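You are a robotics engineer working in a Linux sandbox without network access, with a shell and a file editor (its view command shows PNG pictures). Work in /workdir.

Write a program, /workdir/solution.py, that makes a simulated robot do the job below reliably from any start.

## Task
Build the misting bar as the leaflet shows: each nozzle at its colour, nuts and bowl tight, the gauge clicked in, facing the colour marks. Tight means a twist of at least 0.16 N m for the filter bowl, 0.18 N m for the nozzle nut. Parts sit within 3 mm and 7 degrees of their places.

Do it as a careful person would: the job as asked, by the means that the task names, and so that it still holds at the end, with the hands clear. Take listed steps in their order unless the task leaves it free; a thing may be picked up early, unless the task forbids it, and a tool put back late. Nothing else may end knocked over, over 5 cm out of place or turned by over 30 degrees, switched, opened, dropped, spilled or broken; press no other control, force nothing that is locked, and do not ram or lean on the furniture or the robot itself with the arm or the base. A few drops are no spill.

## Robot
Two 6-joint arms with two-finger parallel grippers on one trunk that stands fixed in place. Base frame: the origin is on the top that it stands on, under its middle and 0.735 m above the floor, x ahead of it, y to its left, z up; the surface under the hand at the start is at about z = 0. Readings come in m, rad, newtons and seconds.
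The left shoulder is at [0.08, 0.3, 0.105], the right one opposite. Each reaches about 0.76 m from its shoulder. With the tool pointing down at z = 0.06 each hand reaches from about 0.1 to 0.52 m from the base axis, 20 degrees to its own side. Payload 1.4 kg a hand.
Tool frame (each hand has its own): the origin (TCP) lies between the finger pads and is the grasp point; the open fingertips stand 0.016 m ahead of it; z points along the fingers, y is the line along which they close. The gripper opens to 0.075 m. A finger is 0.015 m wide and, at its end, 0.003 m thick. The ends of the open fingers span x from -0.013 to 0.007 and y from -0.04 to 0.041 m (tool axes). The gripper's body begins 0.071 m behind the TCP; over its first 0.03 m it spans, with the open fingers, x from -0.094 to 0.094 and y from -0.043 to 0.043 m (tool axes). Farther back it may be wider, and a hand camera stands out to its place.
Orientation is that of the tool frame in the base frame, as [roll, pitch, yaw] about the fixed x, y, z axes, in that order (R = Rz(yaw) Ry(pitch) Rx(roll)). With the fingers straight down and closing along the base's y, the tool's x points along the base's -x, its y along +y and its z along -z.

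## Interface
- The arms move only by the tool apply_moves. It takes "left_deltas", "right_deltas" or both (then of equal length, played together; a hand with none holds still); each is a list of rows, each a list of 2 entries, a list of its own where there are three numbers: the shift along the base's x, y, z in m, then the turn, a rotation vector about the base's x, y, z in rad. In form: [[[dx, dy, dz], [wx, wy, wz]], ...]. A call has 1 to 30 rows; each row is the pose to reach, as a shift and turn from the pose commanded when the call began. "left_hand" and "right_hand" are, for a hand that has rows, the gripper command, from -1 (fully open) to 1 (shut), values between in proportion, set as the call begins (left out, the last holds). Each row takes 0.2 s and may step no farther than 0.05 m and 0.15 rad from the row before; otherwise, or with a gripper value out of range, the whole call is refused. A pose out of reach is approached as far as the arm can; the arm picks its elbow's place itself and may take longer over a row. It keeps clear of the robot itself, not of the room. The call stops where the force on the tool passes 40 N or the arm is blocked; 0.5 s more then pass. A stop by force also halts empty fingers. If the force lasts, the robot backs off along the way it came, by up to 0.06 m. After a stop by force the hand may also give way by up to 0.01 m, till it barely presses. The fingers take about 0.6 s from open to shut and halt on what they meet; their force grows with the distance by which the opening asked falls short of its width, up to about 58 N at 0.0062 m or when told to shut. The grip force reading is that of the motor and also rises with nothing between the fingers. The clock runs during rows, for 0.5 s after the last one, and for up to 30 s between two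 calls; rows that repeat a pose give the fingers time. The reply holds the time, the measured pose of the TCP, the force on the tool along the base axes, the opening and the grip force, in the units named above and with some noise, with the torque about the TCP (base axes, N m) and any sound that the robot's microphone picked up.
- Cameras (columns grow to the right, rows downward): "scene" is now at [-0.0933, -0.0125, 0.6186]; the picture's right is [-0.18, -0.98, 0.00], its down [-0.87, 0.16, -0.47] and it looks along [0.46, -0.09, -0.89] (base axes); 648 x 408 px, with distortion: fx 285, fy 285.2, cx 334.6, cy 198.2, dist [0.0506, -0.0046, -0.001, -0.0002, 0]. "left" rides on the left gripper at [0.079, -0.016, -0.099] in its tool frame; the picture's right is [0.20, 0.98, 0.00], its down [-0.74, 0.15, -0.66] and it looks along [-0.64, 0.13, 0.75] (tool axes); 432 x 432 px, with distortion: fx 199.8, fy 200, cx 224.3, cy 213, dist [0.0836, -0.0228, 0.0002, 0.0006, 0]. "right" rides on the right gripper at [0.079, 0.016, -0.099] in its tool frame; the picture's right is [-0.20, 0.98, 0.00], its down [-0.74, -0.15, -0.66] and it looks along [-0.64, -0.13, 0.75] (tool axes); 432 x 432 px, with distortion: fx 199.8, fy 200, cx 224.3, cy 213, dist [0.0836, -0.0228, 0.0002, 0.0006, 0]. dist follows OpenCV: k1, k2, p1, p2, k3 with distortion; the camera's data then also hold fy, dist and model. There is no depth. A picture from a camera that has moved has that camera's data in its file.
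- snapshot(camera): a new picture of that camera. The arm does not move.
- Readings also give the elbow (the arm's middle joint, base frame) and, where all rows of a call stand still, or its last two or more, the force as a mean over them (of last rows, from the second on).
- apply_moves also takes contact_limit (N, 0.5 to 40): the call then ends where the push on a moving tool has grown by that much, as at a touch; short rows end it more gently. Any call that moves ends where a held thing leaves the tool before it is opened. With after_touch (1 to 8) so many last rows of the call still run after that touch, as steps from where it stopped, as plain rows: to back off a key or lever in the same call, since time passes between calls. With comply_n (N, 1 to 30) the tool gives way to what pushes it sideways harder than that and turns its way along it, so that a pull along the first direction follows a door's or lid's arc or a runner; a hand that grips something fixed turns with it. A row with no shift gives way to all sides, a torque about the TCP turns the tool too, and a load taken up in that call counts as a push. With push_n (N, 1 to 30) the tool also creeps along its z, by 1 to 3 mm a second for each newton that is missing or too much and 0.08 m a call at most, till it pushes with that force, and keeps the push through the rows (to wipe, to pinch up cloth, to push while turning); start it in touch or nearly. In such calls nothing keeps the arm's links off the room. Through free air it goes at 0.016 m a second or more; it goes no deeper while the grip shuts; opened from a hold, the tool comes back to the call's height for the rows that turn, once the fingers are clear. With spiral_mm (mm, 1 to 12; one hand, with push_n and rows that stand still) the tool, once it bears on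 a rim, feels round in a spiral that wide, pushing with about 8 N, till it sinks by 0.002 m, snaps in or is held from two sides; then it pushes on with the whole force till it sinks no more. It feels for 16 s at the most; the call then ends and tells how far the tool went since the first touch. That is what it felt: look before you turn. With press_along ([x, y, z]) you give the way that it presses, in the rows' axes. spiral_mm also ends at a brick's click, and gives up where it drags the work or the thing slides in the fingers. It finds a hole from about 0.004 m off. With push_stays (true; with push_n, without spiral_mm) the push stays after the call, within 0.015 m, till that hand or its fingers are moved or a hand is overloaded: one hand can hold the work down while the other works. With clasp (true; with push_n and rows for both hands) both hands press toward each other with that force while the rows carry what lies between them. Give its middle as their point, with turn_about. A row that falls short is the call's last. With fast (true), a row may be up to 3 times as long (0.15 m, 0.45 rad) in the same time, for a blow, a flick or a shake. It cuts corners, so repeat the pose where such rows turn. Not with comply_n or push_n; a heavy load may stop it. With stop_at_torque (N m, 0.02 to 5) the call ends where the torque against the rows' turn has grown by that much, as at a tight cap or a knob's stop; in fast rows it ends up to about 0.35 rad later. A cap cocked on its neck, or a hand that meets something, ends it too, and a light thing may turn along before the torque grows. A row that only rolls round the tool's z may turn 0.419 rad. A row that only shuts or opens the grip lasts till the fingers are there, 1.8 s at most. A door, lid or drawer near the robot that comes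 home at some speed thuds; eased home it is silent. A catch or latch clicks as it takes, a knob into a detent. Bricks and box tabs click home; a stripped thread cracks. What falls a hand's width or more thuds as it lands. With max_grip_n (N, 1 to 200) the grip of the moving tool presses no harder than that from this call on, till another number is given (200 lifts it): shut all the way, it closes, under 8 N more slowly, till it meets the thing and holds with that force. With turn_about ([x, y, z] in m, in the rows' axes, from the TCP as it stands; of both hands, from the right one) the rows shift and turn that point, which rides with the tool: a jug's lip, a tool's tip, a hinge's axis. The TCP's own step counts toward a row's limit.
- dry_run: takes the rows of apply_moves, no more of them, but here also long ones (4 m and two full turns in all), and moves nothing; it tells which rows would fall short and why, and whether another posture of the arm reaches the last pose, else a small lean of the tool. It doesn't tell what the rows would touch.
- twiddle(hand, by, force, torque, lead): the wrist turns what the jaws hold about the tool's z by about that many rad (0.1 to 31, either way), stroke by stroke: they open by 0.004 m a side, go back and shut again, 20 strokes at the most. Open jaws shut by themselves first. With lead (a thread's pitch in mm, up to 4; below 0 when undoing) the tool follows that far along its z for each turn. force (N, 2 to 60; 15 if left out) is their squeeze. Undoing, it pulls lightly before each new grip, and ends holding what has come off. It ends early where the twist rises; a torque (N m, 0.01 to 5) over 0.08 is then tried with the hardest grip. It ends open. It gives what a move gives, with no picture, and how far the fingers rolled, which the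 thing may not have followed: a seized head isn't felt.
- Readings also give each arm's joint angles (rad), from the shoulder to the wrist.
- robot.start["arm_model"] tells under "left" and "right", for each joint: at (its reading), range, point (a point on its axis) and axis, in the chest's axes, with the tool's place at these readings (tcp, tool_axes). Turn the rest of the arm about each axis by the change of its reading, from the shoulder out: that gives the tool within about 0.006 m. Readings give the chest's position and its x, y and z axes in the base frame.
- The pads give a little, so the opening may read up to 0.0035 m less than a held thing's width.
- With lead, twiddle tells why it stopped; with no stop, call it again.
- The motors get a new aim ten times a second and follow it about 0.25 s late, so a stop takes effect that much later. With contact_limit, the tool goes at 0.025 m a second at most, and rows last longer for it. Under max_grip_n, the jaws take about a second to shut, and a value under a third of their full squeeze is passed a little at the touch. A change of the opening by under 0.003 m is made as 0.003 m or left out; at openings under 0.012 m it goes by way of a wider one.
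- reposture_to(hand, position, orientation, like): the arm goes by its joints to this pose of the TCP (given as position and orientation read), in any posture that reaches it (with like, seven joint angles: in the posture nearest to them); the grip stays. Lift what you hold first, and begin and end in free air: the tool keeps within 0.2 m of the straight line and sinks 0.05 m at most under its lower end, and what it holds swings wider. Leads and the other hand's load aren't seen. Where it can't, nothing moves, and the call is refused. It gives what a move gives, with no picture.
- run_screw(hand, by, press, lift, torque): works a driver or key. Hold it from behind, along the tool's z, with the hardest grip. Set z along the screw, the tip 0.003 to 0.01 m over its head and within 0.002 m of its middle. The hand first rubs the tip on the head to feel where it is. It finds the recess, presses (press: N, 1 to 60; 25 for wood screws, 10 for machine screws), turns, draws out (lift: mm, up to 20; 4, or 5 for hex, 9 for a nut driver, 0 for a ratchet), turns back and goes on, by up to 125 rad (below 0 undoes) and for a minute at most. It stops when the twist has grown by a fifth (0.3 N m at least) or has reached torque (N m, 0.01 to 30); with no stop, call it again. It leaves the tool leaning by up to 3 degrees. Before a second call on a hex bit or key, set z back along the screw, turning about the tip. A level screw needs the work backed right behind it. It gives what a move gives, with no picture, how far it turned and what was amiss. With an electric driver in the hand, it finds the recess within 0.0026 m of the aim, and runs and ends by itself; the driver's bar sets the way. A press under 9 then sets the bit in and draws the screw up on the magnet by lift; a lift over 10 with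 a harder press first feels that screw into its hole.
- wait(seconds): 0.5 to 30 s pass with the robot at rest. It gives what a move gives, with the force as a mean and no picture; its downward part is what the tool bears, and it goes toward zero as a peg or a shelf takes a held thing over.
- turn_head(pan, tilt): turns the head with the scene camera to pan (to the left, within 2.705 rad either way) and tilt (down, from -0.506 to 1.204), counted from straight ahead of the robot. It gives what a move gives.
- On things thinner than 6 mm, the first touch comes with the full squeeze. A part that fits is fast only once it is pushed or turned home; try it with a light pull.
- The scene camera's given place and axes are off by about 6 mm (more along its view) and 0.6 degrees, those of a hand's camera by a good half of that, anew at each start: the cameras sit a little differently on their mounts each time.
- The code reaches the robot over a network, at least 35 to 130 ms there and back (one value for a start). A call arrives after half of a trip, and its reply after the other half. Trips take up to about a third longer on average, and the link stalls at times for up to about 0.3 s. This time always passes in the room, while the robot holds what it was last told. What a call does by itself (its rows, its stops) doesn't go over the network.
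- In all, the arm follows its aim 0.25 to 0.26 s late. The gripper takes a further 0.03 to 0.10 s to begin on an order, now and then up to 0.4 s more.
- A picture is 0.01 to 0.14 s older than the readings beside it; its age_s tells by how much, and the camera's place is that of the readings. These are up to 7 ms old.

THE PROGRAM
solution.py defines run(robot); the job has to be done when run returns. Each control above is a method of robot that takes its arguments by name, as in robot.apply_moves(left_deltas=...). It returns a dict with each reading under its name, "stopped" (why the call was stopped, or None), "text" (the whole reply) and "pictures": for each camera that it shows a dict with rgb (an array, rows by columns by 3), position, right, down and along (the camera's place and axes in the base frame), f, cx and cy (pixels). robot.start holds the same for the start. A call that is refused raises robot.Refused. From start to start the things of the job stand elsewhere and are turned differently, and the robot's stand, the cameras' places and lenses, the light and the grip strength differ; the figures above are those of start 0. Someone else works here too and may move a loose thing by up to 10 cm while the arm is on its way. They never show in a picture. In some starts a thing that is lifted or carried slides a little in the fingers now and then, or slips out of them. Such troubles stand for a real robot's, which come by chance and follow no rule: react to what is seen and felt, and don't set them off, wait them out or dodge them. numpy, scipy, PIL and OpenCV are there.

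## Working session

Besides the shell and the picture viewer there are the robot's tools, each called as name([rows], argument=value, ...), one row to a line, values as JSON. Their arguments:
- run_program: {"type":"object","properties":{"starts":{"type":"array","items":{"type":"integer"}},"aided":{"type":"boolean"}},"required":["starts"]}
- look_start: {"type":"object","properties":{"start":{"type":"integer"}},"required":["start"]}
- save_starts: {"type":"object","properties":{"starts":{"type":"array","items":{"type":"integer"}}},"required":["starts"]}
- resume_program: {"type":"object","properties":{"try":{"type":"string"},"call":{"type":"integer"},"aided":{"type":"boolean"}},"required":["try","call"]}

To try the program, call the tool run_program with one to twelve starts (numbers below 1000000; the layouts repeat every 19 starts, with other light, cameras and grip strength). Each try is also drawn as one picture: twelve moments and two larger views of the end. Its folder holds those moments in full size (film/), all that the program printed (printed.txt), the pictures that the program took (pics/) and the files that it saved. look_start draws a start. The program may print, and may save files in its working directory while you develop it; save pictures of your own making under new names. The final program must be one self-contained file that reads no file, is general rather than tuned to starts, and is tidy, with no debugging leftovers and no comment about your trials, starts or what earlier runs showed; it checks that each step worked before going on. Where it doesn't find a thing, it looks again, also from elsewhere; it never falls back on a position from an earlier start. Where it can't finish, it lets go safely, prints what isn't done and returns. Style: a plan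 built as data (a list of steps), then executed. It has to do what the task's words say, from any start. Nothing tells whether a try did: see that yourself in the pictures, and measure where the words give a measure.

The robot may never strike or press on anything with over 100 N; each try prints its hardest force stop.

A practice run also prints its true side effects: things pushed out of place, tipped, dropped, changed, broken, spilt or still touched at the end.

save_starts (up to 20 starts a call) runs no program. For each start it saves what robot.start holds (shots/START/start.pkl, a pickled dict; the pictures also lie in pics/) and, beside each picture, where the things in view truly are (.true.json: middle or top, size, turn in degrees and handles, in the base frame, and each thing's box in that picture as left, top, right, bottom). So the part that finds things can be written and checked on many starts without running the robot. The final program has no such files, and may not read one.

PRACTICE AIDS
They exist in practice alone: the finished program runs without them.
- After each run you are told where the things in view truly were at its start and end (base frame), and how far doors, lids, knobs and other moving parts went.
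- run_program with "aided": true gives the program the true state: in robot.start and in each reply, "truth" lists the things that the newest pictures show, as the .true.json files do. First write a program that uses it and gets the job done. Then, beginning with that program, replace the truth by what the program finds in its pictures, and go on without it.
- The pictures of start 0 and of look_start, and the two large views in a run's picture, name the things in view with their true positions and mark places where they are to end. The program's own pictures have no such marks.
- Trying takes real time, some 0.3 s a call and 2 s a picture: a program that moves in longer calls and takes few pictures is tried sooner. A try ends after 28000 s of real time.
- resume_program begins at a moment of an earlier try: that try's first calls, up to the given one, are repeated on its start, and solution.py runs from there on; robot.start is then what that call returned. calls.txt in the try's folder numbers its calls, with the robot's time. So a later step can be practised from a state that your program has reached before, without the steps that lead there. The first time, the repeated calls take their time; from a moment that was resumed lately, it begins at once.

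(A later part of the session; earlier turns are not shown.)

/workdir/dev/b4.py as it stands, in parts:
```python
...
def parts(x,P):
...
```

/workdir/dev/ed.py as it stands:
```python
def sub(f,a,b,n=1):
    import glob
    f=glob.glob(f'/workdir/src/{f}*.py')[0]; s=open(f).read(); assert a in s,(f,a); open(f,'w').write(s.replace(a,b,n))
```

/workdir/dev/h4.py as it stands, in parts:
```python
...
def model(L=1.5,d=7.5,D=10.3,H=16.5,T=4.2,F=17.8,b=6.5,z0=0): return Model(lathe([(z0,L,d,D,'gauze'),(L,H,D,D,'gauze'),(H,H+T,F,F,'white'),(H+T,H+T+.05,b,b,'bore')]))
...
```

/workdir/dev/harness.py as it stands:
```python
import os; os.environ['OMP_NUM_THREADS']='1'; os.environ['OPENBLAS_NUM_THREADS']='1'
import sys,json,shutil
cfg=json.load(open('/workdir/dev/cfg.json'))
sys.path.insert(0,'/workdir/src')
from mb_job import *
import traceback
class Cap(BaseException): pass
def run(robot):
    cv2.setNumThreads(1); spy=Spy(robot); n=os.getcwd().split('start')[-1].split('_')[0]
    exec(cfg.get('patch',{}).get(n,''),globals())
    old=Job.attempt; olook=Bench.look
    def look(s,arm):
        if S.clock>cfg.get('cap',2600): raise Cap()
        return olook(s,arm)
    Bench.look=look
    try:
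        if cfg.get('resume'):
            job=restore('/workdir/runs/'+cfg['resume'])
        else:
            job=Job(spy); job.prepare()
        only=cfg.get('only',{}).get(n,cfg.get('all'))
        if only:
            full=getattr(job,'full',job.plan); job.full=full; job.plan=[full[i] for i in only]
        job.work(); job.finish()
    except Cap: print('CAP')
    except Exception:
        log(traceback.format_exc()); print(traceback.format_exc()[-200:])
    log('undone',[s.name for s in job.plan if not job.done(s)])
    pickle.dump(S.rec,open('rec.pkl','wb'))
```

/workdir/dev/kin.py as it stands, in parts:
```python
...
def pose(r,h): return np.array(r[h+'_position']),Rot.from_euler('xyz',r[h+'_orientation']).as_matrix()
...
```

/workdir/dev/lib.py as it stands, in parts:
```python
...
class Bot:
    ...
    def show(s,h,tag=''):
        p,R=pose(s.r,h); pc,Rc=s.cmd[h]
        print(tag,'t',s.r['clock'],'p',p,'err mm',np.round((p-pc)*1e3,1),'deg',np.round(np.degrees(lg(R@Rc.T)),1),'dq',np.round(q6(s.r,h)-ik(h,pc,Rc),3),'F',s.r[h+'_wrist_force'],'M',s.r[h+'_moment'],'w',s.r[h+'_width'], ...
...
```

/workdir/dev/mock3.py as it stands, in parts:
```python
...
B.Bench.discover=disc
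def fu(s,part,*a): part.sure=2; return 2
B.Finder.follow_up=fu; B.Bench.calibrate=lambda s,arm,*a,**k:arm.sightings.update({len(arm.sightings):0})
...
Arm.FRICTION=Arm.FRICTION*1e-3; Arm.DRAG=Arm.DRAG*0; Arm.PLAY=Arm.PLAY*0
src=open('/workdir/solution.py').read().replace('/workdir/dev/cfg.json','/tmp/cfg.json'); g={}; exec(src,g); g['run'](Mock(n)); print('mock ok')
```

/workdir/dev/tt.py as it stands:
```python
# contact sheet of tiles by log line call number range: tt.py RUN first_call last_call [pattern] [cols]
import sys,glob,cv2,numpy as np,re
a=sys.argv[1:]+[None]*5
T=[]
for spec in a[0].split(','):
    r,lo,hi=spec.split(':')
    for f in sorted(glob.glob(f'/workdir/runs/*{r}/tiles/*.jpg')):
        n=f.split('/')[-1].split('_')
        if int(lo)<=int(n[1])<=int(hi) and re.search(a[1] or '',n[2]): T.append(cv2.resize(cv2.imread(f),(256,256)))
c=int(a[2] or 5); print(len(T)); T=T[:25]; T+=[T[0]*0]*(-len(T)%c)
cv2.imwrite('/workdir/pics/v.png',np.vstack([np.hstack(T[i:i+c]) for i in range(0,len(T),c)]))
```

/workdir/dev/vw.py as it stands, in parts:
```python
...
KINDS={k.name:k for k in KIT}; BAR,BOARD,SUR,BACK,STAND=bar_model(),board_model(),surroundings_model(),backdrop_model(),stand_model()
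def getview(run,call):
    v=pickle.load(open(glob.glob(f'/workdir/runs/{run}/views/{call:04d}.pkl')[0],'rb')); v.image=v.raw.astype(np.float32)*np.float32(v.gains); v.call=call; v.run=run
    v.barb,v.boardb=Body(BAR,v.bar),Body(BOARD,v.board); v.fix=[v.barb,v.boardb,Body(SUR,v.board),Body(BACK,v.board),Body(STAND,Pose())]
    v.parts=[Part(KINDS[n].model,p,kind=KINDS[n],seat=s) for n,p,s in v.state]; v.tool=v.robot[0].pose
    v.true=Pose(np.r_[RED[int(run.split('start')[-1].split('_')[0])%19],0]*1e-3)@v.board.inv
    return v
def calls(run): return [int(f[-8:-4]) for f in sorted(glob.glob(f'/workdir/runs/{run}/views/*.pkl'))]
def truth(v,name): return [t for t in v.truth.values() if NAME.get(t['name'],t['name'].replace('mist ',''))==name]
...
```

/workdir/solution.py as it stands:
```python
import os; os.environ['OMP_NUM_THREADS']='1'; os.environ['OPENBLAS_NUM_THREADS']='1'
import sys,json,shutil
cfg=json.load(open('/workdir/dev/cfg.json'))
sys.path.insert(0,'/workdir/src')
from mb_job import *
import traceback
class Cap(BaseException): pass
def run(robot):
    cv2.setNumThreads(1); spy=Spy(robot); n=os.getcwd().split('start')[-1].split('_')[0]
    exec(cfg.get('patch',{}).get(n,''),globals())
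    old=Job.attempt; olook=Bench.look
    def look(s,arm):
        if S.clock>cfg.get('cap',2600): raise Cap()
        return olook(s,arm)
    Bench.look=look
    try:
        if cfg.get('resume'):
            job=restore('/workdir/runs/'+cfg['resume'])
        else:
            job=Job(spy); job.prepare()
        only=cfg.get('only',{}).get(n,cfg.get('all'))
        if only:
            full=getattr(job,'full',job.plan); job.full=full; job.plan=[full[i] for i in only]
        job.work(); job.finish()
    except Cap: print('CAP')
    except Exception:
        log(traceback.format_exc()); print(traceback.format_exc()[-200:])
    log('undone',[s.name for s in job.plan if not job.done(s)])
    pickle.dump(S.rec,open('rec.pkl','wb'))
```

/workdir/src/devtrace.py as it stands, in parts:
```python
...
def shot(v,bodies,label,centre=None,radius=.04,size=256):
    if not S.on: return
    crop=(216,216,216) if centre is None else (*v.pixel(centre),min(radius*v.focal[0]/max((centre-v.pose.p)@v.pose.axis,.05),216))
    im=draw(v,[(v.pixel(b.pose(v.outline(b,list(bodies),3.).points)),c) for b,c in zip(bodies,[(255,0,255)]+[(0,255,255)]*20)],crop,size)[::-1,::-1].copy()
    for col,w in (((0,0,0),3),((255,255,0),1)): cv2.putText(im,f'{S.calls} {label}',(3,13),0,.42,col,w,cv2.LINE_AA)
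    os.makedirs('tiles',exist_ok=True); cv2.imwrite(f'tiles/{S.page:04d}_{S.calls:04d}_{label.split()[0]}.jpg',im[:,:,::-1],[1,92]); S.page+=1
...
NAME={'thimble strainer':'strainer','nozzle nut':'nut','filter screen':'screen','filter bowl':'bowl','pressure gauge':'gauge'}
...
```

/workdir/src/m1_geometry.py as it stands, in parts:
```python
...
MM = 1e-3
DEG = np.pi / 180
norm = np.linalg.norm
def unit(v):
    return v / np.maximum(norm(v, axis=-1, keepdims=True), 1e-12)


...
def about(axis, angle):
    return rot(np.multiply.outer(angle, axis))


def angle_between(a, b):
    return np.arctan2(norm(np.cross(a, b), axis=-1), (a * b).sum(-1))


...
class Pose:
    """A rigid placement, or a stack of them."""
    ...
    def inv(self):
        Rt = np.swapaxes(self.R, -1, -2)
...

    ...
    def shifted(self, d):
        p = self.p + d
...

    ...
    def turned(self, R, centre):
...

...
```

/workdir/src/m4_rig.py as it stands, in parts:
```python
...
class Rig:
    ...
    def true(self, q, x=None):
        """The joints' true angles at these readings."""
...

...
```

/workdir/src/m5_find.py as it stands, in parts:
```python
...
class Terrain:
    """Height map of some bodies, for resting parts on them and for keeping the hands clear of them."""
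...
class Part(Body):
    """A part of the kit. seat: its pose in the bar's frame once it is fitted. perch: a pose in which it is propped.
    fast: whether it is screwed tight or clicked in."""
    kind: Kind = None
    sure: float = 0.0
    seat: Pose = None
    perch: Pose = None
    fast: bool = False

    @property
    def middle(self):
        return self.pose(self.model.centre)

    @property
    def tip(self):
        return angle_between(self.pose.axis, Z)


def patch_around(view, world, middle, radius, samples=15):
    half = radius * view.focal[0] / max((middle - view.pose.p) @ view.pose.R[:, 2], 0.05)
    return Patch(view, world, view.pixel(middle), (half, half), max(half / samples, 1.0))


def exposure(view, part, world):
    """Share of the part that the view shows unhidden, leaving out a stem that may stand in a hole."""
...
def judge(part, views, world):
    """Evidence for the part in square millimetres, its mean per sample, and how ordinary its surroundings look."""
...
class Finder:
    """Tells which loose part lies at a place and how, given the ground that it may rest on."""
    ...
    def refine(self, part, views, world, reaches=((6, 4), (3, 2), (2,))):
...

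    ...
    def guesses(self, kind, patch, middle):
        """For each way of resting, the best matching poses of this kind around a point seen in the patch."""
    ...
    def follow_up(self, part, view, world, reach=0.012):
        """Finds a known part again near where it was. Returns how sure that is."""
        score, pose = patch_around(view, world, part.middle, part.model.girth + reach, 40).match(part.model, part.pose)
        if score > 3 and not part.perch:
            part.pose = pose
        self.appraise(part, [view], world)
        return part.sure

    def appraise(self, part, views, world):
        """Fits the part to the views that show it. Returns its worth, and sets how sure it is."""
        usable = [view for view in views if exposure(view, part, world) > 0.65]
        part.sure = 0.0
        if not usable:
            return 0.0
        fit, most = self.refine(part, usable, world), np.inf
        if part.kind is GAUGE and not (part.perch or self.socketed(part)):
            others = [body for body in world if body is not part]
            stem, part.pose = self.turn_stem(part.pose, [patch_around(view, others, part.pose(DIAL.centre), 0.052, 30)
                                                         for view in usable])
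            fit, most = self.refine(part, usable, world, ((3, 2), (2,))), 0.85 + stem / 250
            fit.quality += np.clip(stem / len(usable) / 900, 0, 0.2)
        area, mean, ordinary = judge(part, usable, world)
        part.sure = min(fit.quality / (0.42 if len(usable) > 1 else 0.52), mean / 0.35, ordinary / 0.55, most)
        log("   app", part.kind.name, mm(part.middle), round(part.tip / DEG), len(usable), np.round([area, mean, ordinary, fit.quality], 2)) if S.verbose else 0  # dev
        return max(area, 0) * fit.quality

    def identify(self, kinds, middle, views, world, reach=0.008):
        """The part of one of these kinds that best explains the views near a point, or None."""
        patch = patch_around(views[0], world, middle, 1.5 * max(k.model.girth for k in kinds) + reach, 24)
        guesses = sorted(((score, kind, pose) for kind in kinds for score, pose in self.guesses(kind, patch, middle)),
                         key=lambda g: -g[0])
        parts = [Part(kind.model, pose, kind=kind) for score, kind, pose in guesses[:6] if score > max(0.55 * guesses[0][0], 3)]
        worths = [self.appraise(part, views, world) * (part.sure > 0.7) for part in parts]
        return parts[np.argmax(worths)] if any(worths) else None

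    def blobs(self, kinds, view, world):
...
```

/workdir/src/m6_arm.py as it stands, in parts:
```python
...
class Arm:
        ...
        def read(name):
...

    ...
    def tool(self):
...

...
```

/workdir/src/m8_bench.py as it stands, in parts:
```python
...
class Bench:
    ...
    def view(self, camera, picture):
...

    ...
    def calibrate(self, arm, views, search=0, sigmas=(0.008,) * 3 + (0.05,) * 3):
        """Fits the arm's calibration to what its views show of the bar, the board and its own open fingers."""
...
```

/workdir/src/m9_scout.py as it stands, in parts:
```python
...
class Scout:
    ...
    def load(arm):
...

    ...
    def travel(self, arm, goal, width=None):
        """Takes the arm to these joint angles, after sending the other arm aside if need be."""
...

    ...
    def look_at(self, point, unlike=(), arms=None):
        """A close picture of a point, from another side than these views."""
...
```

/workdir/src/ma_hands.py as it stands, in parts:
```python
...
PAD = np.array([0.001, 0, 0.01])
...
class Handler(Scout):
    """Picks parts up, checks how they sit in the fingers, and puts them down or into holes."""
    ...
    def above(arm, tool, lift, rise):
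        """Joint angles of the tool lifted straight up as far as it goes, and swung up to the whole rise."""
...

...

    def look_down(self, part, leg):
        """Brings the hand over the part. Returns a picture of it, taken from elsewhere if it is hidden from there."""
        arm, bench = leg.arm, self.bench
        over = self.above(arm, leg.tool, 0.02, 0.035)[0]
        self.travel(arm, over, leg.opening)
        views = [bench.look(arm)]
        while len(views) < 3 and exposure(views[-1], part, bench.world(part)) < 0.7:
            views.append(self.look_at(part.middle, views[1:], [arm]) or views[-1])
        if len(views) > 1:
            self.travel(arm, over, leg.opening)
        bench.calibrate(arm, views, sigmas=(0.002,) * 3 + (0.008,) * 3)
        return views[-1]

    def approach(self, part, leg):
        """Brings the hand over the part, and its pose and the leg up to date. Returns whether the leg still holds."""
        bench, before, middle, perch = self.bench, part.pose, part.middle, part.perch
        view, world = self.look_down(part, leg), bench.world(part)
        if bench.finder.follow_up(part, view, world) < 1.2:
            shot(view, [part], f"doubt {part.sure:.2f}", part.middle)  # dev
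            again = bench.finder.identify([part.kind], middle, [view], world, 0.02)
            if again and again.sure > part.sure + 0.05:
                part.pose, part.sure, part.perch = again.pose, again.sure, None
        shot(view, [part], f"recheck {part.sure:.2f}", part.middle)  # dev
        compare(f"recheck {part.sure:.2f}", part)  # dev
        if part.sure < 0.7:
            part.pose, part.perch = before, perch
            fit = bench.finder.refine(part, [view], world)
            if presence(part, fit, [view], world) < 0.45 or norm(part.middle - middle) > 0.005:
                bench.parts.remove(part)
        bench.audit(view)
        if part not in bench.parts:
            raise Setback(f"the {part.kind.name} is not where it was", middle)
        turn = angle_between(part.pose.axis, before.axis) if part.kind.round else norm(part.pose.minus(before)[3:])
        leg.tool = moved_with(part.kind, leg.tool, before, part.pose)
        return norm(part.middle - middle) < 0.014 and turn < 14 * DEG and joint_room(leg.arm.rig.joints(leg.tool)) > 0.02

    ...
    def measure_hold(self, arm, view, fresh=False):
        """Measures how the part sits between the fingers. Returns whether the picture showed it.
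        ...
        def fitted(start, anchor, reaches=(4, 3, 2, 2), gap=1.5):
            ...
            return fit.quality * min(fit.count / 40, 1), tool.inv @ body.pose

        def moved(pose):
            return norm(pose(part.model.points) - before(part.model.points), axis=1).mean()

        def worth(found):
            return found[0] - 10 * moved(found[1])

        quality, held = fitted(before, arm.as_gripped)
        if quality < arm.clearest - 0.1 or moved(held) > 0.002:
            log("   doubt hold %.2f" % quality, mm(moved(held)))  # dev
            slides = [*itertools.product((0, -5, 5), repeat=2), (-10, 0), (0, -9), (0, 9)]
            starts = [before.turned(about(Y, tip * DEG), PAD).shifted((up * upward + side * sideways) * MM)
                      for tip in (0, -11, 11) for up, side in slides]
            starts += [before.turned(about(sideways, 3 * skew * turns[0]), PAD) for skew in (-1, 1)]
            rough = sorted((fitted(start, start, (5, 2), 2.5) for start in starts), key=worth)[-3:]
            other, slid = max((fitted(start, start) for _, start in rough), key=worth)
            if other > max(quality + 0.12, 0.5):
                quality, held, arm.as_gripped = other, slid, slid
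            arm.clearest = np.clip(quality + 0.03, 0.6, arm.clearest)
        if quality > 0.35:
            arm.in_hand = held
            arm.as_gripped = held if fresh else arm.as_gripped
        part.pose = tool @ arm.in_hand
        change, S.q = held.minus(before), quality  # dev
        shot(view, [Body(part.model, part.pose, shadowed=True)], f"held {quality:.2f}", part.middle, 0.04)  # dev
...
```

```bash
cd /workdir; cat > dev/mh.py <<'E'
# replay measure_hold over the carries of runs: mh.py OUT RUNGLOB
import sys; sys.path.insert(0,'/workdir/dev')
from vw import *
from multiprocessing import Pool
def carries(run):
    out,cur=[],[]
    for c in calls(run):
        v=getview(run,c)
        if v.held and (not cur or (cur[0].held[0]==v.held[0] and cur[0].hand==v.hand)): cur.append(v)
        else:
            if cur: yield cur
            cur=[v] if v.held else []
    if cur: yield cur
def one(run):
    R=[]
    for vs in carries(run):
        k=KINDS[vs[0].held[0]]; part=Part(k.model,Pose(),kind=k); arm=types.SimpleNamespace(part=part,in_hand=vs[0].held[1],as_gripped=vs[0].held[1],clearest=.85)
        for i,v in enumerate(vs[:7]):
            arm.tool=v.tool; me=types.SimpleNamespace(bench=types.SimpleNamespace(world=lambda:v.fix+v.parts)); t0=time.process_time()
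            Handler.measure_hold(me,arm,v,i==0); P=v.true@part.pose; m=P(k.model.centre)
            T=truth(v,k.name)
            if not T: continue
            t=min(T,key=lambda t:norm(m-t['centre'])); e=m-t['centre']
            if norm(e)>.025: continue
            tip=part.tip/DEG; ray=unit(part.middle-v.pose.p)
            R.append((run,v.call,k.name,i,S.q,norm(e)/MM,e@ray/MM,min(abs(tip-t['tilt']),abs(180-tip-t['tilt'])),time.process_time()-t0))
    return R
if __name__=='__main__':
    runs=[d.split('/')[-1] for g in sys.argv[2].split(',') for d in sorted(glob.glob('/workdir/runs/'+g))]
    with Pool(2) as p: R=sum(p.map(one,runs,1),[])
    pickle.dump(R,open(f'/tmp/mh_{sys.argv[1]}.pkl','wb'))
    for n in ('strainer','nozzle','nut','screen','bowl','gauge'):
        A=np.array([r[4:] for r in R if n in r[2]]); print(n,len(A),'q %.2f'%A[:,0].mean(),'err med %.1f'%np.median(A[:,1]),'>4:',(A[:,1]>4).sum(),'>6:',(A[:,1]>6).sum(),'tilt>7:',(A[:,3]>7).sum(),'>15:',(A[:,3]>15).sum(),'t %.2f'%A[:,4].mean())
    print([(r[0][-2:],r[1],r[2][:3],r[3],round(r[4],2),round(r[5]),round(r[6]),round(r[7])) for r in R if r[5]>6 or r[7]>15][:30])
E
time python3 dev/mh.py a '019_*'
```

```text
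strainer 291 q 0.80 err med 2.9 >4: 58 >6: 20 tilt>7: 9 >15: 7 t 0.14
nozzle 257 q 0.74 err med 2.6 >4: 6 >6: 0 tilt>7: 0 >15: 0 t 0.19
nut 234 q 0.85 err med 1.4 >4: 2 >6: 0 tilt>7: 0 >15: 0 t 0.14
screen 69 q 0.73 err med 3.3 >4: 9 >6: 0 tilt>7: 0 >15: 0 t 0.52
bowl 111 q 0.69 err med 2.0 >4: 7 >6: 2 tilt>7: 0 >15: 0 t 0.39
gauge 125 q 0.74 err med 2.8 >4: 18 >6: 3 tilt>7: 0 >15: 0 t 0.27
[('57', 269, 'str', 2, np.float64(0.72), 8, 8, 1), ('57', 274, 'str', 3, np.float64(0.74), 8, 8, 1), ('57', 279, 'str', 4, np.float64(0.71), 9, 9, 0), ('57', 325, 'str', 0, np.float64(0.35), 9, 8, 37), ('57', 327, 'str', 1, np.float64(0.62), 8, 6, 30), ('57', 329, 'str', 2, np.float64(0.53), 9, 7, 50), ('57', 332, 'str', 3, np.float64(0.52), 11, 8, 51), ('57', 337, 'str', 4, np.float64(0.61), 11, 8, 51), ('57', 339, 'str', 5, np.float64(0.52), 11, 7, 51), ('57', 345, 'str', 6, np.float64(0.56), 11, 7, 50), ('60', 223, 'str', 1, np.float64(0.81), 8, 7, 2), ('60', 226, 'str', 2, np.float64(0.81), 7, 7, 1), ('60', 229, 'str', 3, np.float64(0.73), 8, 7, 1), ('60', 232, 'str', 4, np.float64(0.77), 7, 7, 1), ('60', 241, 'str', 5, np.float64(0.75), 7, 7, 2), ('60', 244, 'str', 6, np.float64(0.76), 7, 7, 1), ('62', 107, 'bow', 1, np.float64(0.86), 8, -7, 1), ('62', 768, 'gau', 0, np.float64(0.81), 6, 3, 0), ('67', 320, 'str', 1, np.float64(0.89), 8, 8, 3), ('67', 323, 'str', 2, np.float64(0.81), 8, 8, 4), ('67', 328, 'str', 3, np.float64(0.83), 7, 7, 2), ('67', 341, 'str', 4, np.float64(0.92), 7, 7, 0), ('67', 882, 'gau', 0, np.float64(0.75), 8, 8, 2), ('71', 103, 'bow', 1, np.float64(0.78), 7, -5, 0), ('73', 816, 'gau', 0, np.float64(0.79), 6, 5, 2)]
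real	2m10.904s
user	4m2.340s
sys	0m1.444s
```

```bash
cd /workdir; cat > /tmp/e.py <<'E'
import sys; sys.path.insert(0,'/workdir/dev')
from ed import sub
sub('ma','''        quality, held = fitted(before, arm.as_gripped)
''','''        def likeliest(pose):
            """Of the poses along the line of sight, which all look alike, the one nearest to how it was gripped."""
            centre = before.inv(PAD)[2] * Z
            ray = unit(tool(pose(centre)) - view.pose.p)
            along, off = ray @ axes / shifts, (arm.as_gripped(centre) - pose(centre)) @ tool.R.T @ axes / shifts
            return pose.shifted(along @ off / (along @ along) * ray @ tool.R)

        quality, held = fitted(before, arm.as_gripped)
''')
sub('ma','''            other, slid = max((fitted(start, start) for _, start in rough), key=worth)
''','''            other, slid = max((fitted(likeliest(start), likeliest(start)) for _, start in rough), key=worth)
''')
E
python3 /tmp/e.py; sed -i "s/,'t %.2f'%A\[:,4\].mean())/,'ray %.1f +-%.1f'%(np.median(A[:,2]),A[:,2].std()),'t %.2f'%A[:,4].mean())/; s/round(r\[4\],2)/round(float(r[4]),2)/" dev/mh.py; time python3 dev/mh.py b '019_*'
```

```text
strainer 291 q 0.79 err med 2.9 >4: 50 >6: 11 tilt>7: 9 >15: 7 ray 2.2 +-1.8 t 0.11
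nozzle 257 q 0.74 err med 2.6 >4: 6 >6: 0 tilt>7: 0 >15: 0 ray 2.0 +-1.3 t 0.16
nut 234 q 0.85 err med 1.4 >4: 2 >6: 0 tilt>7: 0 >15: 0 ray 0.6 +-0.8 t 0.12
screen 69 q 0.73 err med 3.2 >4: 9 >6: 0 tilt>7: 0 >15: 0 ray 2.8 +-1.6 t 0.40
bowl 111 q 0.69 err med 2.0 >4: 7 >6: 2 tilt>7: 0 >15: 0 ray 0.7 +-1.6 t 0.32
gauge 125 q 0.73 err med 2.5 >4: 11 >6: 2 tilt>7: 1 >15: 0 ray 1.7 +-1.4 t 0.24
[('57', 325, 'str', 0, 0.35, 9, 8, 37), ('57', 327, 'str', 1, 0.62, 8, 6, 30), ('57', 329, 'str', 2, 0.52, 9, 7, 50), ('57', 332, 'str', 3, 0.51, 11, 8, 51), ('57', 337, 'str', 4, 0.61, 11, 8, 51), ('57', 339, 'str', 5, 0.53, 11, 7, 51), ('57', 345, 'str', 6, 0.56, 11, 7, 50), ('62', 107, 'bow', 1, 0.86, 8, -7, 1), ('62', 768, 'gau', 0, 0.81, 6, 3, 0), ('67', 320, 'str', 1, 0.89, 8, 8, 3), ('67', 323, 'str', 2, 0.81, 8, 8, 4), ('67', 328, 'str', 3, 0.83, 7, 7, 2), ('67', 341, 'str', 4, 0.92, 7, 7, 0), ('71', 103, 'bow', 1, 0.78, 7, -5, 0), ('73', 816, 'gau', 0, 0.79, 6, 5, 2)]
real	1m45.596s
user	3m18.127s
sys	0m0.934s
```

```bash
cd /workdir; for a in 67:310:345 62:96:112; do IFS=: read s a b <<< "$a"; echo "== $s"; awk -v a=$a -v b=$b '{n=substr($1,2)+0; if(n>=a&&n<=b)print}' runs/019_start$s/log.txt | grep "held\|leg\|last\|pick at\|sunk\|gripped\|put down\|touch\|inspect" | cut -c1-170; done; python3 dev/tt.py 019_start67:315:342,019_start62:100:108 "held|last" 5
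```

```text
== 67
[310 630s c104] last 0.67 strainer [174.7 171.1  10.4] tip 1 | err [ 2.7  5.1 -0.6] tilt 0 yaw -175.0 true [172. 166.  11.]
[315 640s c104] pick at [-0.1 -1.1  1.7] [ 0.9  0.8 -0.2]
[316 642s c104] gripped 0.0164 0.0178
[318 643s c104] held 0.80 [-0.3 -0.4 -1.6] [-0.2  2.3  0.2] strainer [175.9 172.   40.3] tip 2 | err [1.9 4.  0.3] tilt 1 yaw -176.0 true [174. 168.  40.]
[320 648s c104] held 0.89 [ 0.3 -0.3 -0.2] [0.2 0.4 0. ] strainer [ 377.  -278.1  104. ] tip 2 | err [ 6.  -0.1 -5. ] tilt 5 yaw 118.0 true [ 371. -278.  109.]
[323 651s c105] held 0.81 [ 0.1 -0.  -0. ] [-0.   0.2  0. ] strainer [ 376.8 -278.9   94.9] tip 0 | err [ 5.8 -0.9 -5.1] tilt 4 yaw 118.0 true [ 371. -278.  100.]
[328 659s c105] held 0.83 [-0.2  0.1 -0. ] [-0.  -0.6 -0. ] strainer [ 376.8 -276.8   93.7] tip 1 | err [ 5.8 -0.8 -4.3] tilt 3 yaw 119.0 true [ 371. -276.   98.]
[331 663s c105]   sunk 3.9 [-1.   0.3 -3.9] bearing 3.1 False
[340 678s c105]   sunk 10.4 [  3.4  -0.1 -10.4] bearing 2.9 True
[341 678s c105] held 0.92 [-0.9  0.2 -0. ] [-0.4 -2.4  0.1] strainer [ 381.1 -277.    78.7] tip 2 | err [ 6.1  0.  -4.3] tilt 2 yaw 118.0 true [ 375. -277.   83.]
[344 681s c106] inspect 1 0.85 [ 0.2 -0.3 -0.5] True strainer [ 376.2 -276.3   72.8] tip 0 | err [ 1.2 -0.3 -1.2] tilt 0 yaw 117.0 true [ 375. -276.   74.]
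[344 681s c109] --- leg right tilt -70 style 4 (0, 0) total 4.2 [-1.02 -0.34  2.51  0.69  1.16 -0.93] (array([250.9, 107.1,  26. ]), True)
== 62
[99 228s c70] last 0.70 bowl [368.9 319.5  33.5] tip 90 | err [-3.1 -0.5  0.5] tilt 93 yaw 90.0 true [372. 320.  33.]
[101 231s c70] pick at [-0.4  0.1 -0.1] [ 0.1  0.6 -0.1]
[102 232s c70] gripped 0.048 0.0485
[104 234s c70] held 0.76 [-1.  -0.1  0.2] [-0.2 -0.5 -0.3] bowl [368.8 319.5  61.2] tip 91 | err [-2.2 -0.5  1.2] tilt 93 yaw 91.0 true [371. 320.  60.]
[107 243s c71] held 0.86 [ 0.2 -0.2  0.7] [0.1 1.3 0.2] bowl [252.6  -9.5  67.2] tip 20 | err [-0.4 -3.5  7.2] tilt 21 yaw -62.0 true [253.  -6.  60.]
[110 247s c71] put down 6.5 tip 19
[112 250s c72] --- leg left tilt 15 style 2 (0, 0) total 0.2 [ 1.    0.28  1.8   0.78  1.55 -0.01] goal
7
```

View /workdir/pics/v.png

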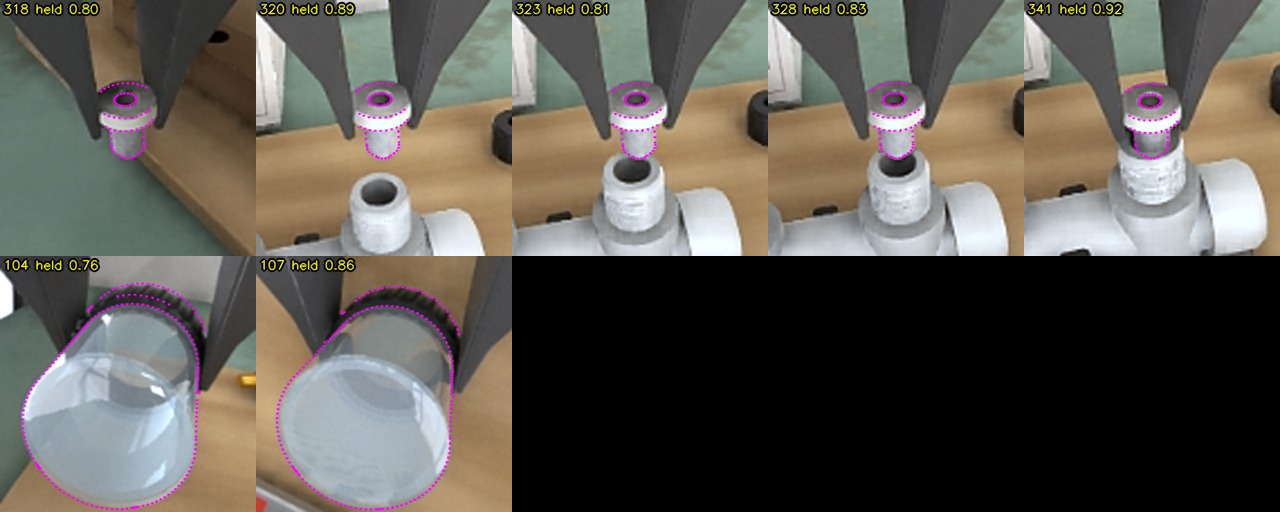

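```bash
cd /workdir; grep -n "class Fit" -A8 src/m2_vision.py; grep -n "^def fit_body" -A48 src/m2_vision.py; cat > dev/idb.py <<'E'
# identify benchmark: every loose strainer/nozzle/nut in recheck views; stores all hypotheses
import sys; sys.path.insert(0,'/workdir/dev')
from vw import *
import m5_find as F
from multiprocessing import Pool
def one(run):
    R=[]; seen={}
    for c in calls(run):
        v=getview(run,c)
        if v.held or c<24: continue
        for t in v.truth.values():
            n=NAME.get(t['name'],t['name'].replace('mist ',''))
            if n not in KINDS or n in('gauge','bowl','screen') or t['centre'][2]>.05: continue
            k=KINDS[n]; m=v.true.inv(np.array(t['centre'])); key=(n,round(t['centre'][0],2),round(t['centre'][1],2))
            near=norm(m-v.pose.p)
            if near>.25 or seen.get(key,0)>=(4 if k is STRAINER else 1 if t['tilt']<5 else 2): continue
            world=v.fix+[p for p in v.parts if norm(p.middle-m)>.012]
            if exposure(v,Part(k.model,Pose(m-k.model.centre),kind=k),world)<.8: continue
            seen[key]=seen.get(key,0)+1
            f=Finder(Terrain([v.boardb,v.barb]+[p for p in v.parts if p.seat]),v.boardb)
            patch=patch_around(v,world,m,1.5*k.model.girth+.008,24); G=sorted(f.guesses(k,patch,m),key=lambda g:-g[0]); H=[]
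            for score,pose in G:
                if score<=max(.55*G[0][0],3): continue
                p=Part(k.model,pose,kind=k); f.appraise(p,[v],world)
                if not p.sure: continue
                fit=f.refine(copy.copy(p),[v],world,((2,),)); H.append((p.tip/DEG,p.sure,fit.quality,fit.count,*judge(p,[v],world),norm(p.middle-m)/MM))
            R.append((run,c,n,t['tilt'],near,H))
    return R
if __name__=='__main__':
    runs=[d.split('/')[-1] for g in sys.argv[1].split(',') for d in sorted(glob.glob('/workdir/runs/'+g)) if os.path.isdir(d+'/views')]
    with Pool(2) as p: R=sum(p.map(one,runs,1),[])
    pickle.dump(R,open('/tmp/idb.pkl','wb')); print(len(R))
E
time python3 dev/idb.py '019_*,017_*,016_start8,016_start12,016_start16'
```

```text
327:class Fit:
328-    """Share of the outline that the pictures bear out, its sample count and the pose's information matrix."""
329-    quality: float
330-    count: int
331-    information: np.ndarray
332-
333-
334-def stiffness(sigmas, R=np.eye(3)):
335-    """Information matrix of a pose with these standard deviations of shift and turn along the axes R."""
340:def fit_body(body, views, world, prior, reaches=(4, 3, 2, 2), anchor=None, gap=2.0):
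341-    """Moves the body until its outline lies on the edges in the views; prior ties it to the anchor pose."""
342-    anchor = anchor or body.pose
343-    for reach in reaches:
344-        outlines = [view.outline(body, world, gap) for view in views]
345-        found = [view.seek(body, o, reach) for view, o in zip(views, outlines)]
346-        sure = np.concatenate([w for _, w in found])
347-        for step in range(4):
348-            miss, J = [], []
349-            for view, o, (seen, _) in zip(views, outlines, found):
350-                place = body.pose(o.points)
351-                uv = view.pixel(place)
352-                slope = np.stack([((view.pixel(place + 1e-5 * e) - uv) * o.normals).sum(1) for e in (X, Y, Z)], 1)
353-                miss.append(((seen - uv) * o.normals).sum(1))
354-                J.append(np.c_[slope, np.cross(place - body.pose.p, slope)] / 1e-5)
355-            miss, J = np.concatenate(miss), np.concatenate(J)
356-            scale = max(reach / (3 + step), 0.5)
357-            weight = sure / (1 + (miss / scale) ** 2) ** 2 / (2 * scale) ** 2
358-            information = J.T @ (J * weight[:, None])
359-            pull = J.T @ (weight * miss) + prior @ anchor.minus(body.pose)
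360-            body.pose = body.pose.nudged(np.linalg.solve(information + prior, pull))
361-    return Fit((sure * (abs(miss) < 1)).sum() / max(len(miss), 1), len(miss), information)
362-
363-
364-def fit_camera(view, body, world, search=0, sigmas=(0.008,) * 3 + (0.05,) * 3):
365-    """Moves the view's camera until the body's outline lies on the picture."""
366-    if search:
367-        shift, middle = view.best_shift(body, world, search)
368-        view.carry(view.pose.turned(turn_onto(view.ray(middle + shift), view.ray(middle)), view.pose.p))
369-    lever = np.eye(6)
370-    lever[:3, 3:] = np.cross(np.eye(3), view.pose.p - body.pose.p).T
371-    copy = Body(body.model, body.pose)
372-    fit = fit_body(copy, [view], [b for b in world if b is not body], lever.T @ stiffness(sigmas) @ lever,
373-                   (12, 8, 6, 4, 3, 2) if search else (4, 3, 2), gap=3.0)
374-    view.carry(body.pose @ copy.pose.inv @ view.pose)
375-    back = np.linalg.inv(lever)
376-    return Fit(fit.quality, fit.count, back.T @ fit.information @ back)
671
real	1m34.217s
user	2m51.714s
sys	0m4.862s
```

```bash
cd /workdir; cat > /tmp/a.py <<'E'
import pickle,numpy as np
R=pickle.load(open('/tmp/idb.pkl','rb'))
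def ok(tip,t): return min(abs(tip-t),abs(180-tip-t) if t>60 else 999)<15
import collections
print(collections.Counter((r[2][-6:],int(round(r[3]/10)*10)) for r in R))
def ev(name,f,show=False):
    bad=collections.Counter(); miss=0
    for run,c,n,t,near,H in R:
        H=[h for h in H if h[1]>.7]
        if not H: miss+=1; continue
        h=max(H,key=lambda h:f(h,n))
        if not ok(h[0],t):
            bad[n[-6:],int(round(t/10)*10),int(round(h[0]/10)*10)]+=1
            if show: print(run,c,n,t,[np.round(x,2).tolist() for x in sorted(H,key=lambda h:-f(h,n))[:2]])
    print(name,sum(bad.values()),'none',miss,dict(bad))
lean=lambda h:20<h[0]<55
ev('old',lambda h,n:max(h[4],0)*h[2])
for a in (.5,1):
  for b in (1,.85,.7):
    ev(f'cnt^{a} lean{b}',lambda h,n:max(h[4],0)*h[2]*h[3]**a*(b if lean(h) else 1))
for b in (.85,.7,.6): ev(f'lean{b}',lambda h,n:max(h[4],0)*h[2]*(b if lean(h) else 1))
ev('q2',lambda h,n:max(h[4],0)*h[2]**2*h[3]*(.8 if lean(h) else 1))
ev('q2',lambda h,n:max(h[4],0)**.5*h[2]*h[3]**.5*(.85 if lean(h) else 1),1)
E
python3 /tmp/a.py | cut -c1-250
```

```text
Counter({('rainer', 0): 352, ('nozzle', 0): 101, ('nut', 0): 100, ('nozzle', 100): 48, ('rainer', 80): 34, ('rainer', 40): 24, ('nut', 30): 6, ('rainer', 10): 4, ('nut', 90): 2})
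old 43 none 19 {('rainer', 0, 40): 34, ('nozzle', 0, 100): 4, ('nozzle', 0, 30): 3, ('rainer', 40, 0): 2}
cnt^0.5 lean1 24 none 19 {('nozzle', 0, 100): 2, ('rainer', 0, 40): 19, ('nozzle', 0, 30): 1, ('rainer', 40, 0): 2}
cnt^0.5 lean0.85 11 none 19 {('nozzle', 0, 100): 2, ('rainer', 0, 40): 7, ('rainer', 40, 0): 2}
cnt^0.5 lean0.7 11 none 19 {('nozzle', 0, 100): 2, ('rainer', 0, 40): 5, ('rainer', 40, 0): 4}
cnt^1 lean1 13 none 19 {('nozzle', 0, 100): 1, ('rainer', 0, 40): 9, ('nut', 0, 30): 1, ('rainer', 40, 0): 2}
cnt^1 lean0.85 10 none 19 {('nozzle', 0, 100): 1, ('rainer', 0, 40): 5, ('rainer', 40, 0): 4}
cnt^1 lean0.7 11 none 19 {('nozzle', 0, 100): 1, ('rainer', 0, 40): 5, ('rainer', 40, 0): 5}
lean0.85 22 none 19 {('nozzle', 0, 100): 4, ('rainer', 0, 40): 15, ('nozzle', 0, 30): 1, ('rainer', 40, 0): 2}
lean0.7 13 none 19 {('nozzle', 0, 100): 4, ('rainer', 0, 40): 6, ('rainer', 40, 0): 3}
lean0.6 14 none 19 {('nozzle', 0, 100): 4, ('rainer', 0, 40): 4, ('rainer', 40, 0): 6}
q2 8 none 19 {('nozzle', 0, 100): 1, ('rainer', 0, 40): 5, ('rainer', 40, 0): 2}
019_start57 44 red nozzle 0 [[100.86, 1.43, 0.74, 78.0, 359.89, 0.97, 1.0, 11.07], [0.22, 1.29, 0.68, 90.0, 330.56, 0.98, 1.0, 1.38]]
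019_start60 61 strainer 0 [[38.81, 0.92, 0.48, 76.0, 657.59, 0.81, 0.99, 8.14]]
019_start66 217 strainer 0 [[39.36, 0.79, 0.75, 78.0, 100.12, 0.28, 1.0, 10.23], [0.11, 0.83, 0.43, 80.0, 113.67, 0.32, 0.99, 19.36]]
019_start74 124 strainer 0 [[39.32, 1.13, 0.83, 50.0, 96.42, 0.4, 1.0, 7.66]]
019_start74 129 strainer 0 [[39.19, 0.78, 0.4, 80.0, 303.79, 0.31, 1.0, 7.65]]
017_start39 157 strainer 0 [[38.68, 1.27, 0.63, 82.0, 666.86, 0.86, 0.98, 12.25]]
017_start54 68 strainer 39 [[0.12, 0.78, 0.39, 76.0, 150.79, 0.72, 1.0, 9.05]]
016_start12 456 strainer 39 [[0.12, 0.88, 0.52, 62.0, 206.99, 0.46, 1.0, 8.38], [179.91, 0.77, 0.4, 70.0, 120.02, 0.3, 1.0, 13.15]]
016_start12 475 strainer 39 [[0.17, 0.76, 0.4, 74.0, 179.88, 0.33, 1.0, 12.1], [38.82, 0.98, 0.51, 58.0, 194.56, 0.37, 1.0, 4.32]]
q2 9 none 19 {('nozzle', 0, 100): 1, ('rainer', 0, 40): 5, ('rainer', 40, 0): 3}
```

```bash
cd /workdir; cat > /tmp/e.py <<'E'
import sys; sys.path.insert(0,'/workdir/dev')
from ed import sub
sub('m5','''    fast: whether it is screwed tight or clicked in."""
    kind: Kind = None
    sure: float = 0.0
''','''    fast: whether it is screwed tight or clicked in. sure: how well the pictures bear it out, 1 being enough.
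    worth: how much of them it explains."""
    kind: Kind = None
    sure: float = 0.0
    worth: float = 0.0
''')
sub('m5','''        return angle_between(self.pose.axis, Z)

''','''        return angle_between(self.pose.axis, Z)

    @property
    def leaning(self):
        return 20 * DEG < self.tip < 55 * DEG

''')
sub('m5','''        """Finds a known part again near where it was. Returns how sure that is."""''','''        """Finds a known part again near where it was."""''')
sub('m5','''        self.appraise(part, [view], world)
        return part.sure
''','''        self.appraise(part, [view], world)
''')
sub('m5','''        """Fits the part to the views that show it. Returns its worth, and sets how sure it is."""''','''        """Fits the part to the views that show it, and sets how sure it is and its worth."""''')
sub('m5','''        part.sure = 0.0
        if not usable:
            return 0.0
''','''        part.sure = part.worth = 0.0
        if not usable:
            return
''')
sub('m5','''        return max(area, 0) * fit.quality
''','''        if part.sure > 0.7:
            part.worth = fit.quality * np.sqrt(area * fit.count / len(usable)) * (0.85 if part.leaning else 1)
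''')
sub('m5','''        worths = [self.appraise(part, views, world) * (part.sure > 0.7) for part in parts]
        return parts[np.argmax(worths)] if any(worths) else None
''','''        for part in parts:
            self.appraise(part, views, world)
        return max((part for part in parts if part.worth), key=lambda part: part.worth, default=None)
''')
s=open('/workdir/src/ma_hands.py').read()
a=s.index('    def look_down'); b=s.index('        shot(view, [part], f"recheck')
s=s[:a]+'''    def look_down(self, part, leg, unlike=None):
        """Brings the hand over the part. Returns a picture from there or, if views to differ from are given,
        from another side on the way."""
        arm = leg.arm
        view = None if unlike is None else self.look_at(part.middle, unlike, [arm])
        self.travel(arm, self.above(arm, leg.tool, 0.02, 0.035)[0], leg.opening)
        view = view or self.bench.look(arm)
        self.bench.calibrate(arm, [view], sigmas=(0.002,) * 3 + (0.008,) * 3)
        return view

    def look_again(self, part, leg, view):
        """Tries whether another way of lying explains the view better, and looks from a second side if it does."""
        def rival(views):
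            other = finder.identify([part.kind], middle, views, world, 0.02)
            return other if other and other.worth > 1.05 * part.worth else None

        finder, middle, world = self.bench.finder, part.middle, self.bench.world(part)
        other = rival([view])
        if other and part.worth and abs(other.tip - part.tip) > 15 * DEG:
            log("   second side", round(other.tip / DEG), other.worth, part.worth)  # dev
            views = [view, self.look_down(part, leg, [view])]
            finder.appraise(part, views, world)
            other = rival(views) or (None if part.worth else other)
        if other:
            part.pose, part.sure, part.perch = other.pose, other.sure, None

    def approach(self, part, leg):
        """Brings the hand over the part, and its pose and the leg up to date. Returns whether the leg still holds."""
        bench, before, middle, perch = self.bench, part.pose, part.middle, part.perch
        views, world = [self.look_down(part, leg)], bench.world(part)
        while len(views) < 3 and exposure(views[-1], part, world) < 0.7:
            views.append(self.look_down(part, leg, views[1:]))
        view = views[-1]
        bench.finder.follow_up(part, view, world)
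        if part.sure < 1.2 or part.leaning:
            shot(view, [part], f"doubt {part.sure:.2f}", part.middle)  # dev
            self.look_again(part, leg, view)
'''+s[b:]
open('/workdir/src/ma_hands.py','w').write(s)
sub('ma','''            starts = [before.turned(about(Y, tip * DEG), PAD).shifted((up * upward + side * sideways) * MM)
                      for tip in (0, -11, 11) for up, side in slides]
''','''            tips = (0, -11, 11) + (-25, 25, -42, 42) * bool(fresh and quality < 0.5 and part.kind is STRAINER)
            starts = [before.turned(about(Y, tip * DEG), PAD).shifted((up * upward + side * sideways) * MM)
                      for tip in tips for up, side in slides]
''')
E
python3 /tmp/e.py; grep -n "follow_up\|appraise(" src/*.py dev/mock3.py | cut -c1-140; sed -i 's/for run in xx//' dev/mh.py; python3 - <<'E'
s=open('/workdir/dev/mh.py').read()
s=s.replace("k=KINDS[vs[0].held[0]];","k=KINDS[vs[0].held[0]]\n        if len(sys.argv)>3 and sys.argv[3] not in k.name: continue\n        pass;").replace("        A=np.array([r[4:] for r in R if n in r[2]]);","        A=np.array([r[4:] for r in R if n in r[2]])\n        if len(A):")
open('/workdir/dev/mh.py','w').write(s)
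E
python3 dev/mh.py c '019_*,017_*' strainer
```

```text
src/m5_find.py:295:    def follow_up(self, part, view, world, reach=0.012):
src/m5_find.py:300:        self.appraise(part, [view], world)
src/m5_find.py:302:    def appraise(self, part, views, world):
src/m5_find.py:328:            self.appraise(part, views, world)
src/ma_hands.py:58:            finder.appraise(part, views, world)
src/ma_hands.py:70:        bench.finder.follow_up(part, view, world)
dev/mock3.py:18:B.Finder.follow_up=fu; B.Bench.calibrate=lambda s,arm,*a,**k:arm.sightings.update({len(arm.sightings):0})
strainer 356 q 0.80 err med 2.9 >4: 51 >6: 4 tilt>7: 2 >15: 0 ray 2.4 +-1.5 t 0.13
[('67', 320, 'str', 1, 0.89, 8, 8, 3), ('67', 323, 'str', 2, 0.81, 8, 8, 4), ('67', 328, 'str', 3, 0.83, 7, 7, 2), ('67', 341, 'str', 4, 0.92, 7, 7, 0)]
```

```bash
cd /workdir; python3 - <<'E'
import sys; sys.path.insert(0,'/workdir/dev')
from ed import sub
sub('m5','np.sqrt(area * fit.count / len(usable))','np.sqrt(max(area, 0) * fit.count / len(usable))')
E
head -20 src/m1_geometry.py; for f in src/m[2-9ab]*.py; do head -4 $f | grep -v "^$"; done; grep -n ":  # dev$" src/m*.py; grep -n "S\.\|log(\|shot(\|compare(\|mm(" src/m*.py | grep -v "# dev" | grep -v "HOMES\.\|MARKS\.\|np.log(\|NOZZLES\.\|STIFFNESS\|LIMITS\|snapshot"
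```

```text
import functools
import itertools
from dataclasses import dataclass

import cv2
import numpy as np
from scipy.sparse.csgraph import dijkstra
from scipy.spatial import ConvexHull
from scipy.spatial.transform import Rotation

# ---------------------------------------------------------------- geometry

X, Y, Z = np.eye(3)
MM = 1e-3
DEG = np.pi / 180
norm = np.linalg.norm


def unit(v):
    return v / np.maximum(norm(v, axis=-1, keepdims=True), 1e-12)
from m1_geometry import *  # dev
# ---------------------------------------------------------------- solid models
from m2_vision import *  # dev
# ---------------------------------------------------------------- the kit and the robot as solids (mm)
from m3_models import *  # dev
# ---------------------------------------------------------------- calibration of an arm
from m4_rig import *  # dev
from devtrace import *  # dev
# ---------------------------------------------------------------- the lie of the land
from m5_find import *  # dev
# ---------------------------------------------------------------- driving a soft arm
from m6_arm import *  # dev
# ---------------------------------------------------------------- planning: clearances, routes, grasps
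from m7_plan import *  # dev
from devtrace import *  # dev
# ---------------------------------------------------------------- what the cameras tell of the bench
from m8_bench import *  # dev
# ---------------------------------------------------------------- moving about and looking for things
from m9_scout import *  # dev
# ---------------------------------------------------------------- taking and putting parts
from ma_hands import *  # dev
import traceback  # dev
# ---------------------------------------------------------------- the plan and its execution
src/m5_find.py:55:        return np.minimum(above, self.MARGINS.astype(np.float32)).max(-1)
```

```bash
cd /workdir; cat > dev/build.py <<'E'
# concatenates src/m*.py, without the dev lines, into one file
import glob,re,sys,ast
HEAD='''"""Builds the misting bar with two soft arms and their cameras.

The parts, the bar and its board are solid models that are fitted to the pictures. Each arm is first calibrated
on the bar, then the bench is searched for the parts. The plan is a list of steps in the leaflet's order. Each step
fetches a part (putting it down for a better grasp if need be), lines it up with its hole by eye, feels it in,
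checks it, and screws or clicks it home. A step that fails is tried again from what the cameras then show.
"""
'''
parts=[]
for f in sorted(glob.glob('/workdir/src/m[1-9ab]_*.py')):
    parts.append(''.join(l for l in open(f) if not l.rstrip().endswith('# dev')).strip('\n'))
s=HEAD+'\n\n\n'.join(parts)+'\n'
s=re.sub(r'\n{4,}','\n\n\n',s)
t=ast.parse(s)
import builtins,symtable
def undefined(tab,glob_):
    out={x.get_name() for x in tab.get_symbols() if x.is_global() and x.is_referenced() and x.get_name() not in glob_ and not hasattr(builtins,x.get_name())}
    for c in tab.get_children(): out|=undefined(c,glob_)
    return out
tab=symtable.symtable(s,'s','exec'); G={x.get_name() for x in tab.get_symbols() if x.is_assigned() or x.is_imported() or x.is_namespace()}
print('undefined',undefined(tab,G))
names=[n.id for n in ast.walk(t) if isinstance(n,ast.Name) and isinstance(n.ctx,ast.Load)]+[n.attr for n in ast.walk(t) if isinstance(n,ast.Attribute) and isinstance(n.ctx,ast.Load)]
defs={n.name for n in ast.walk(t) if isinstance(n,(ast.FunctionDef,ast.ClassDef))}|G|{n.attr for n in ast.walk(t) if isinstance(n,ast.Attribute) and isinstance(n.ctx,ast.Store)}
print('unused',sorted(d for d in defs if d not in names and not d.startswith('__') and d!='run'))
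for fn in ast.walk(t):
    if isinstance(fn,ast.FunctionDef):
        st={n.id for n in ast.walk(fn) if isinstance(n,ast.Name) and isinstance(n.ctx,ast.Store)}|{a.arg for a in fn.args.args}; ld={n.id for n in ast.walk(fn) if isinstance(n,ast.Name) and isinstance(n.ctx,ast.Load)}
        if st-ld-{'_','self'}: print('unused local',fn.name,st-ld-{'_','self'})
open(sys.argv[1] if len(sys.argv)>1 else '/workdir/solution.py','w').write(s); L=s.split('\n'); print(len(L),'lines; longest',max(map(len,L)),'over 130:',sum(len(l)>130 for l in L))
E
python3 dev/build.py /tmp/built.py; cmp solution.py dev/harness.py; sed -i 's/def fu(s,part,\*a): part.sure=2; return 2/def fu(s,part,*a): part.sure=2; part.worth=1/; s#/workdir/solution.py#/workdir/dev/harness.py#' dev/mock3.py; (timeout 560 python3 dev/mock3.py 3 > /tmp/o1 2>&1 & timeout 560 python3 dev/mock3.py 14 > /tmp/o2 2>&1; wait); tail -n 8 /tmp/o1 /tmp/o2 | cut -c1-200
```

```text
undefined set()
unused []
unused local calibrate {'misses'}
unused local put_down {'left'}
2852 lines; longest 132 over 130: 2
==> /tmp/o1 <==
green nozzle on its strainer: the green nozzle is nowhere to be seen
green nozzle on its strainer: the green nozzle is nowhere to be seen
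green nozzle on its strainer: the green nozzle is nowhere to be seen
green nozzle on its strainer: the green nozzle is nowhere to be seen
green nozzle on its strainer: the green nozzle is nowhere to be seen
green nozzle on its strainer: the green nozzle is nowhere to be seen
Not done: green nozzle on its strainer; blue nozzle on its strainer; nut screwed over the red nozzle; nut screwed over the yellow nozzle; nut screwed over the green nozzle; nut screwed over the blue n
mock ok

==> /tmp/o2 <==
green nozzle on its strainer: the green nozzle is nowhere to be seen
green nozzle on its strainer: the green nozzle is nowhere to be seen
green nozzle on its strainer: the green nozzle is nowhere to be seen
green nozzle on its strainer: the green nozzle is nowhere to be seen
green nozzle on its strainer: the green nozzle is nowhere to be seen
green nozzle on its strainer: the green nozzle is nowhere to be seen
Not done: green nozzle on its strainer; blue nozzle on its strainer; nut screwed over the red nozzle; nut screwed over the yellow nozzle; nut screwed over the green nozzle; nut screwed over the blue n
mock ok
```

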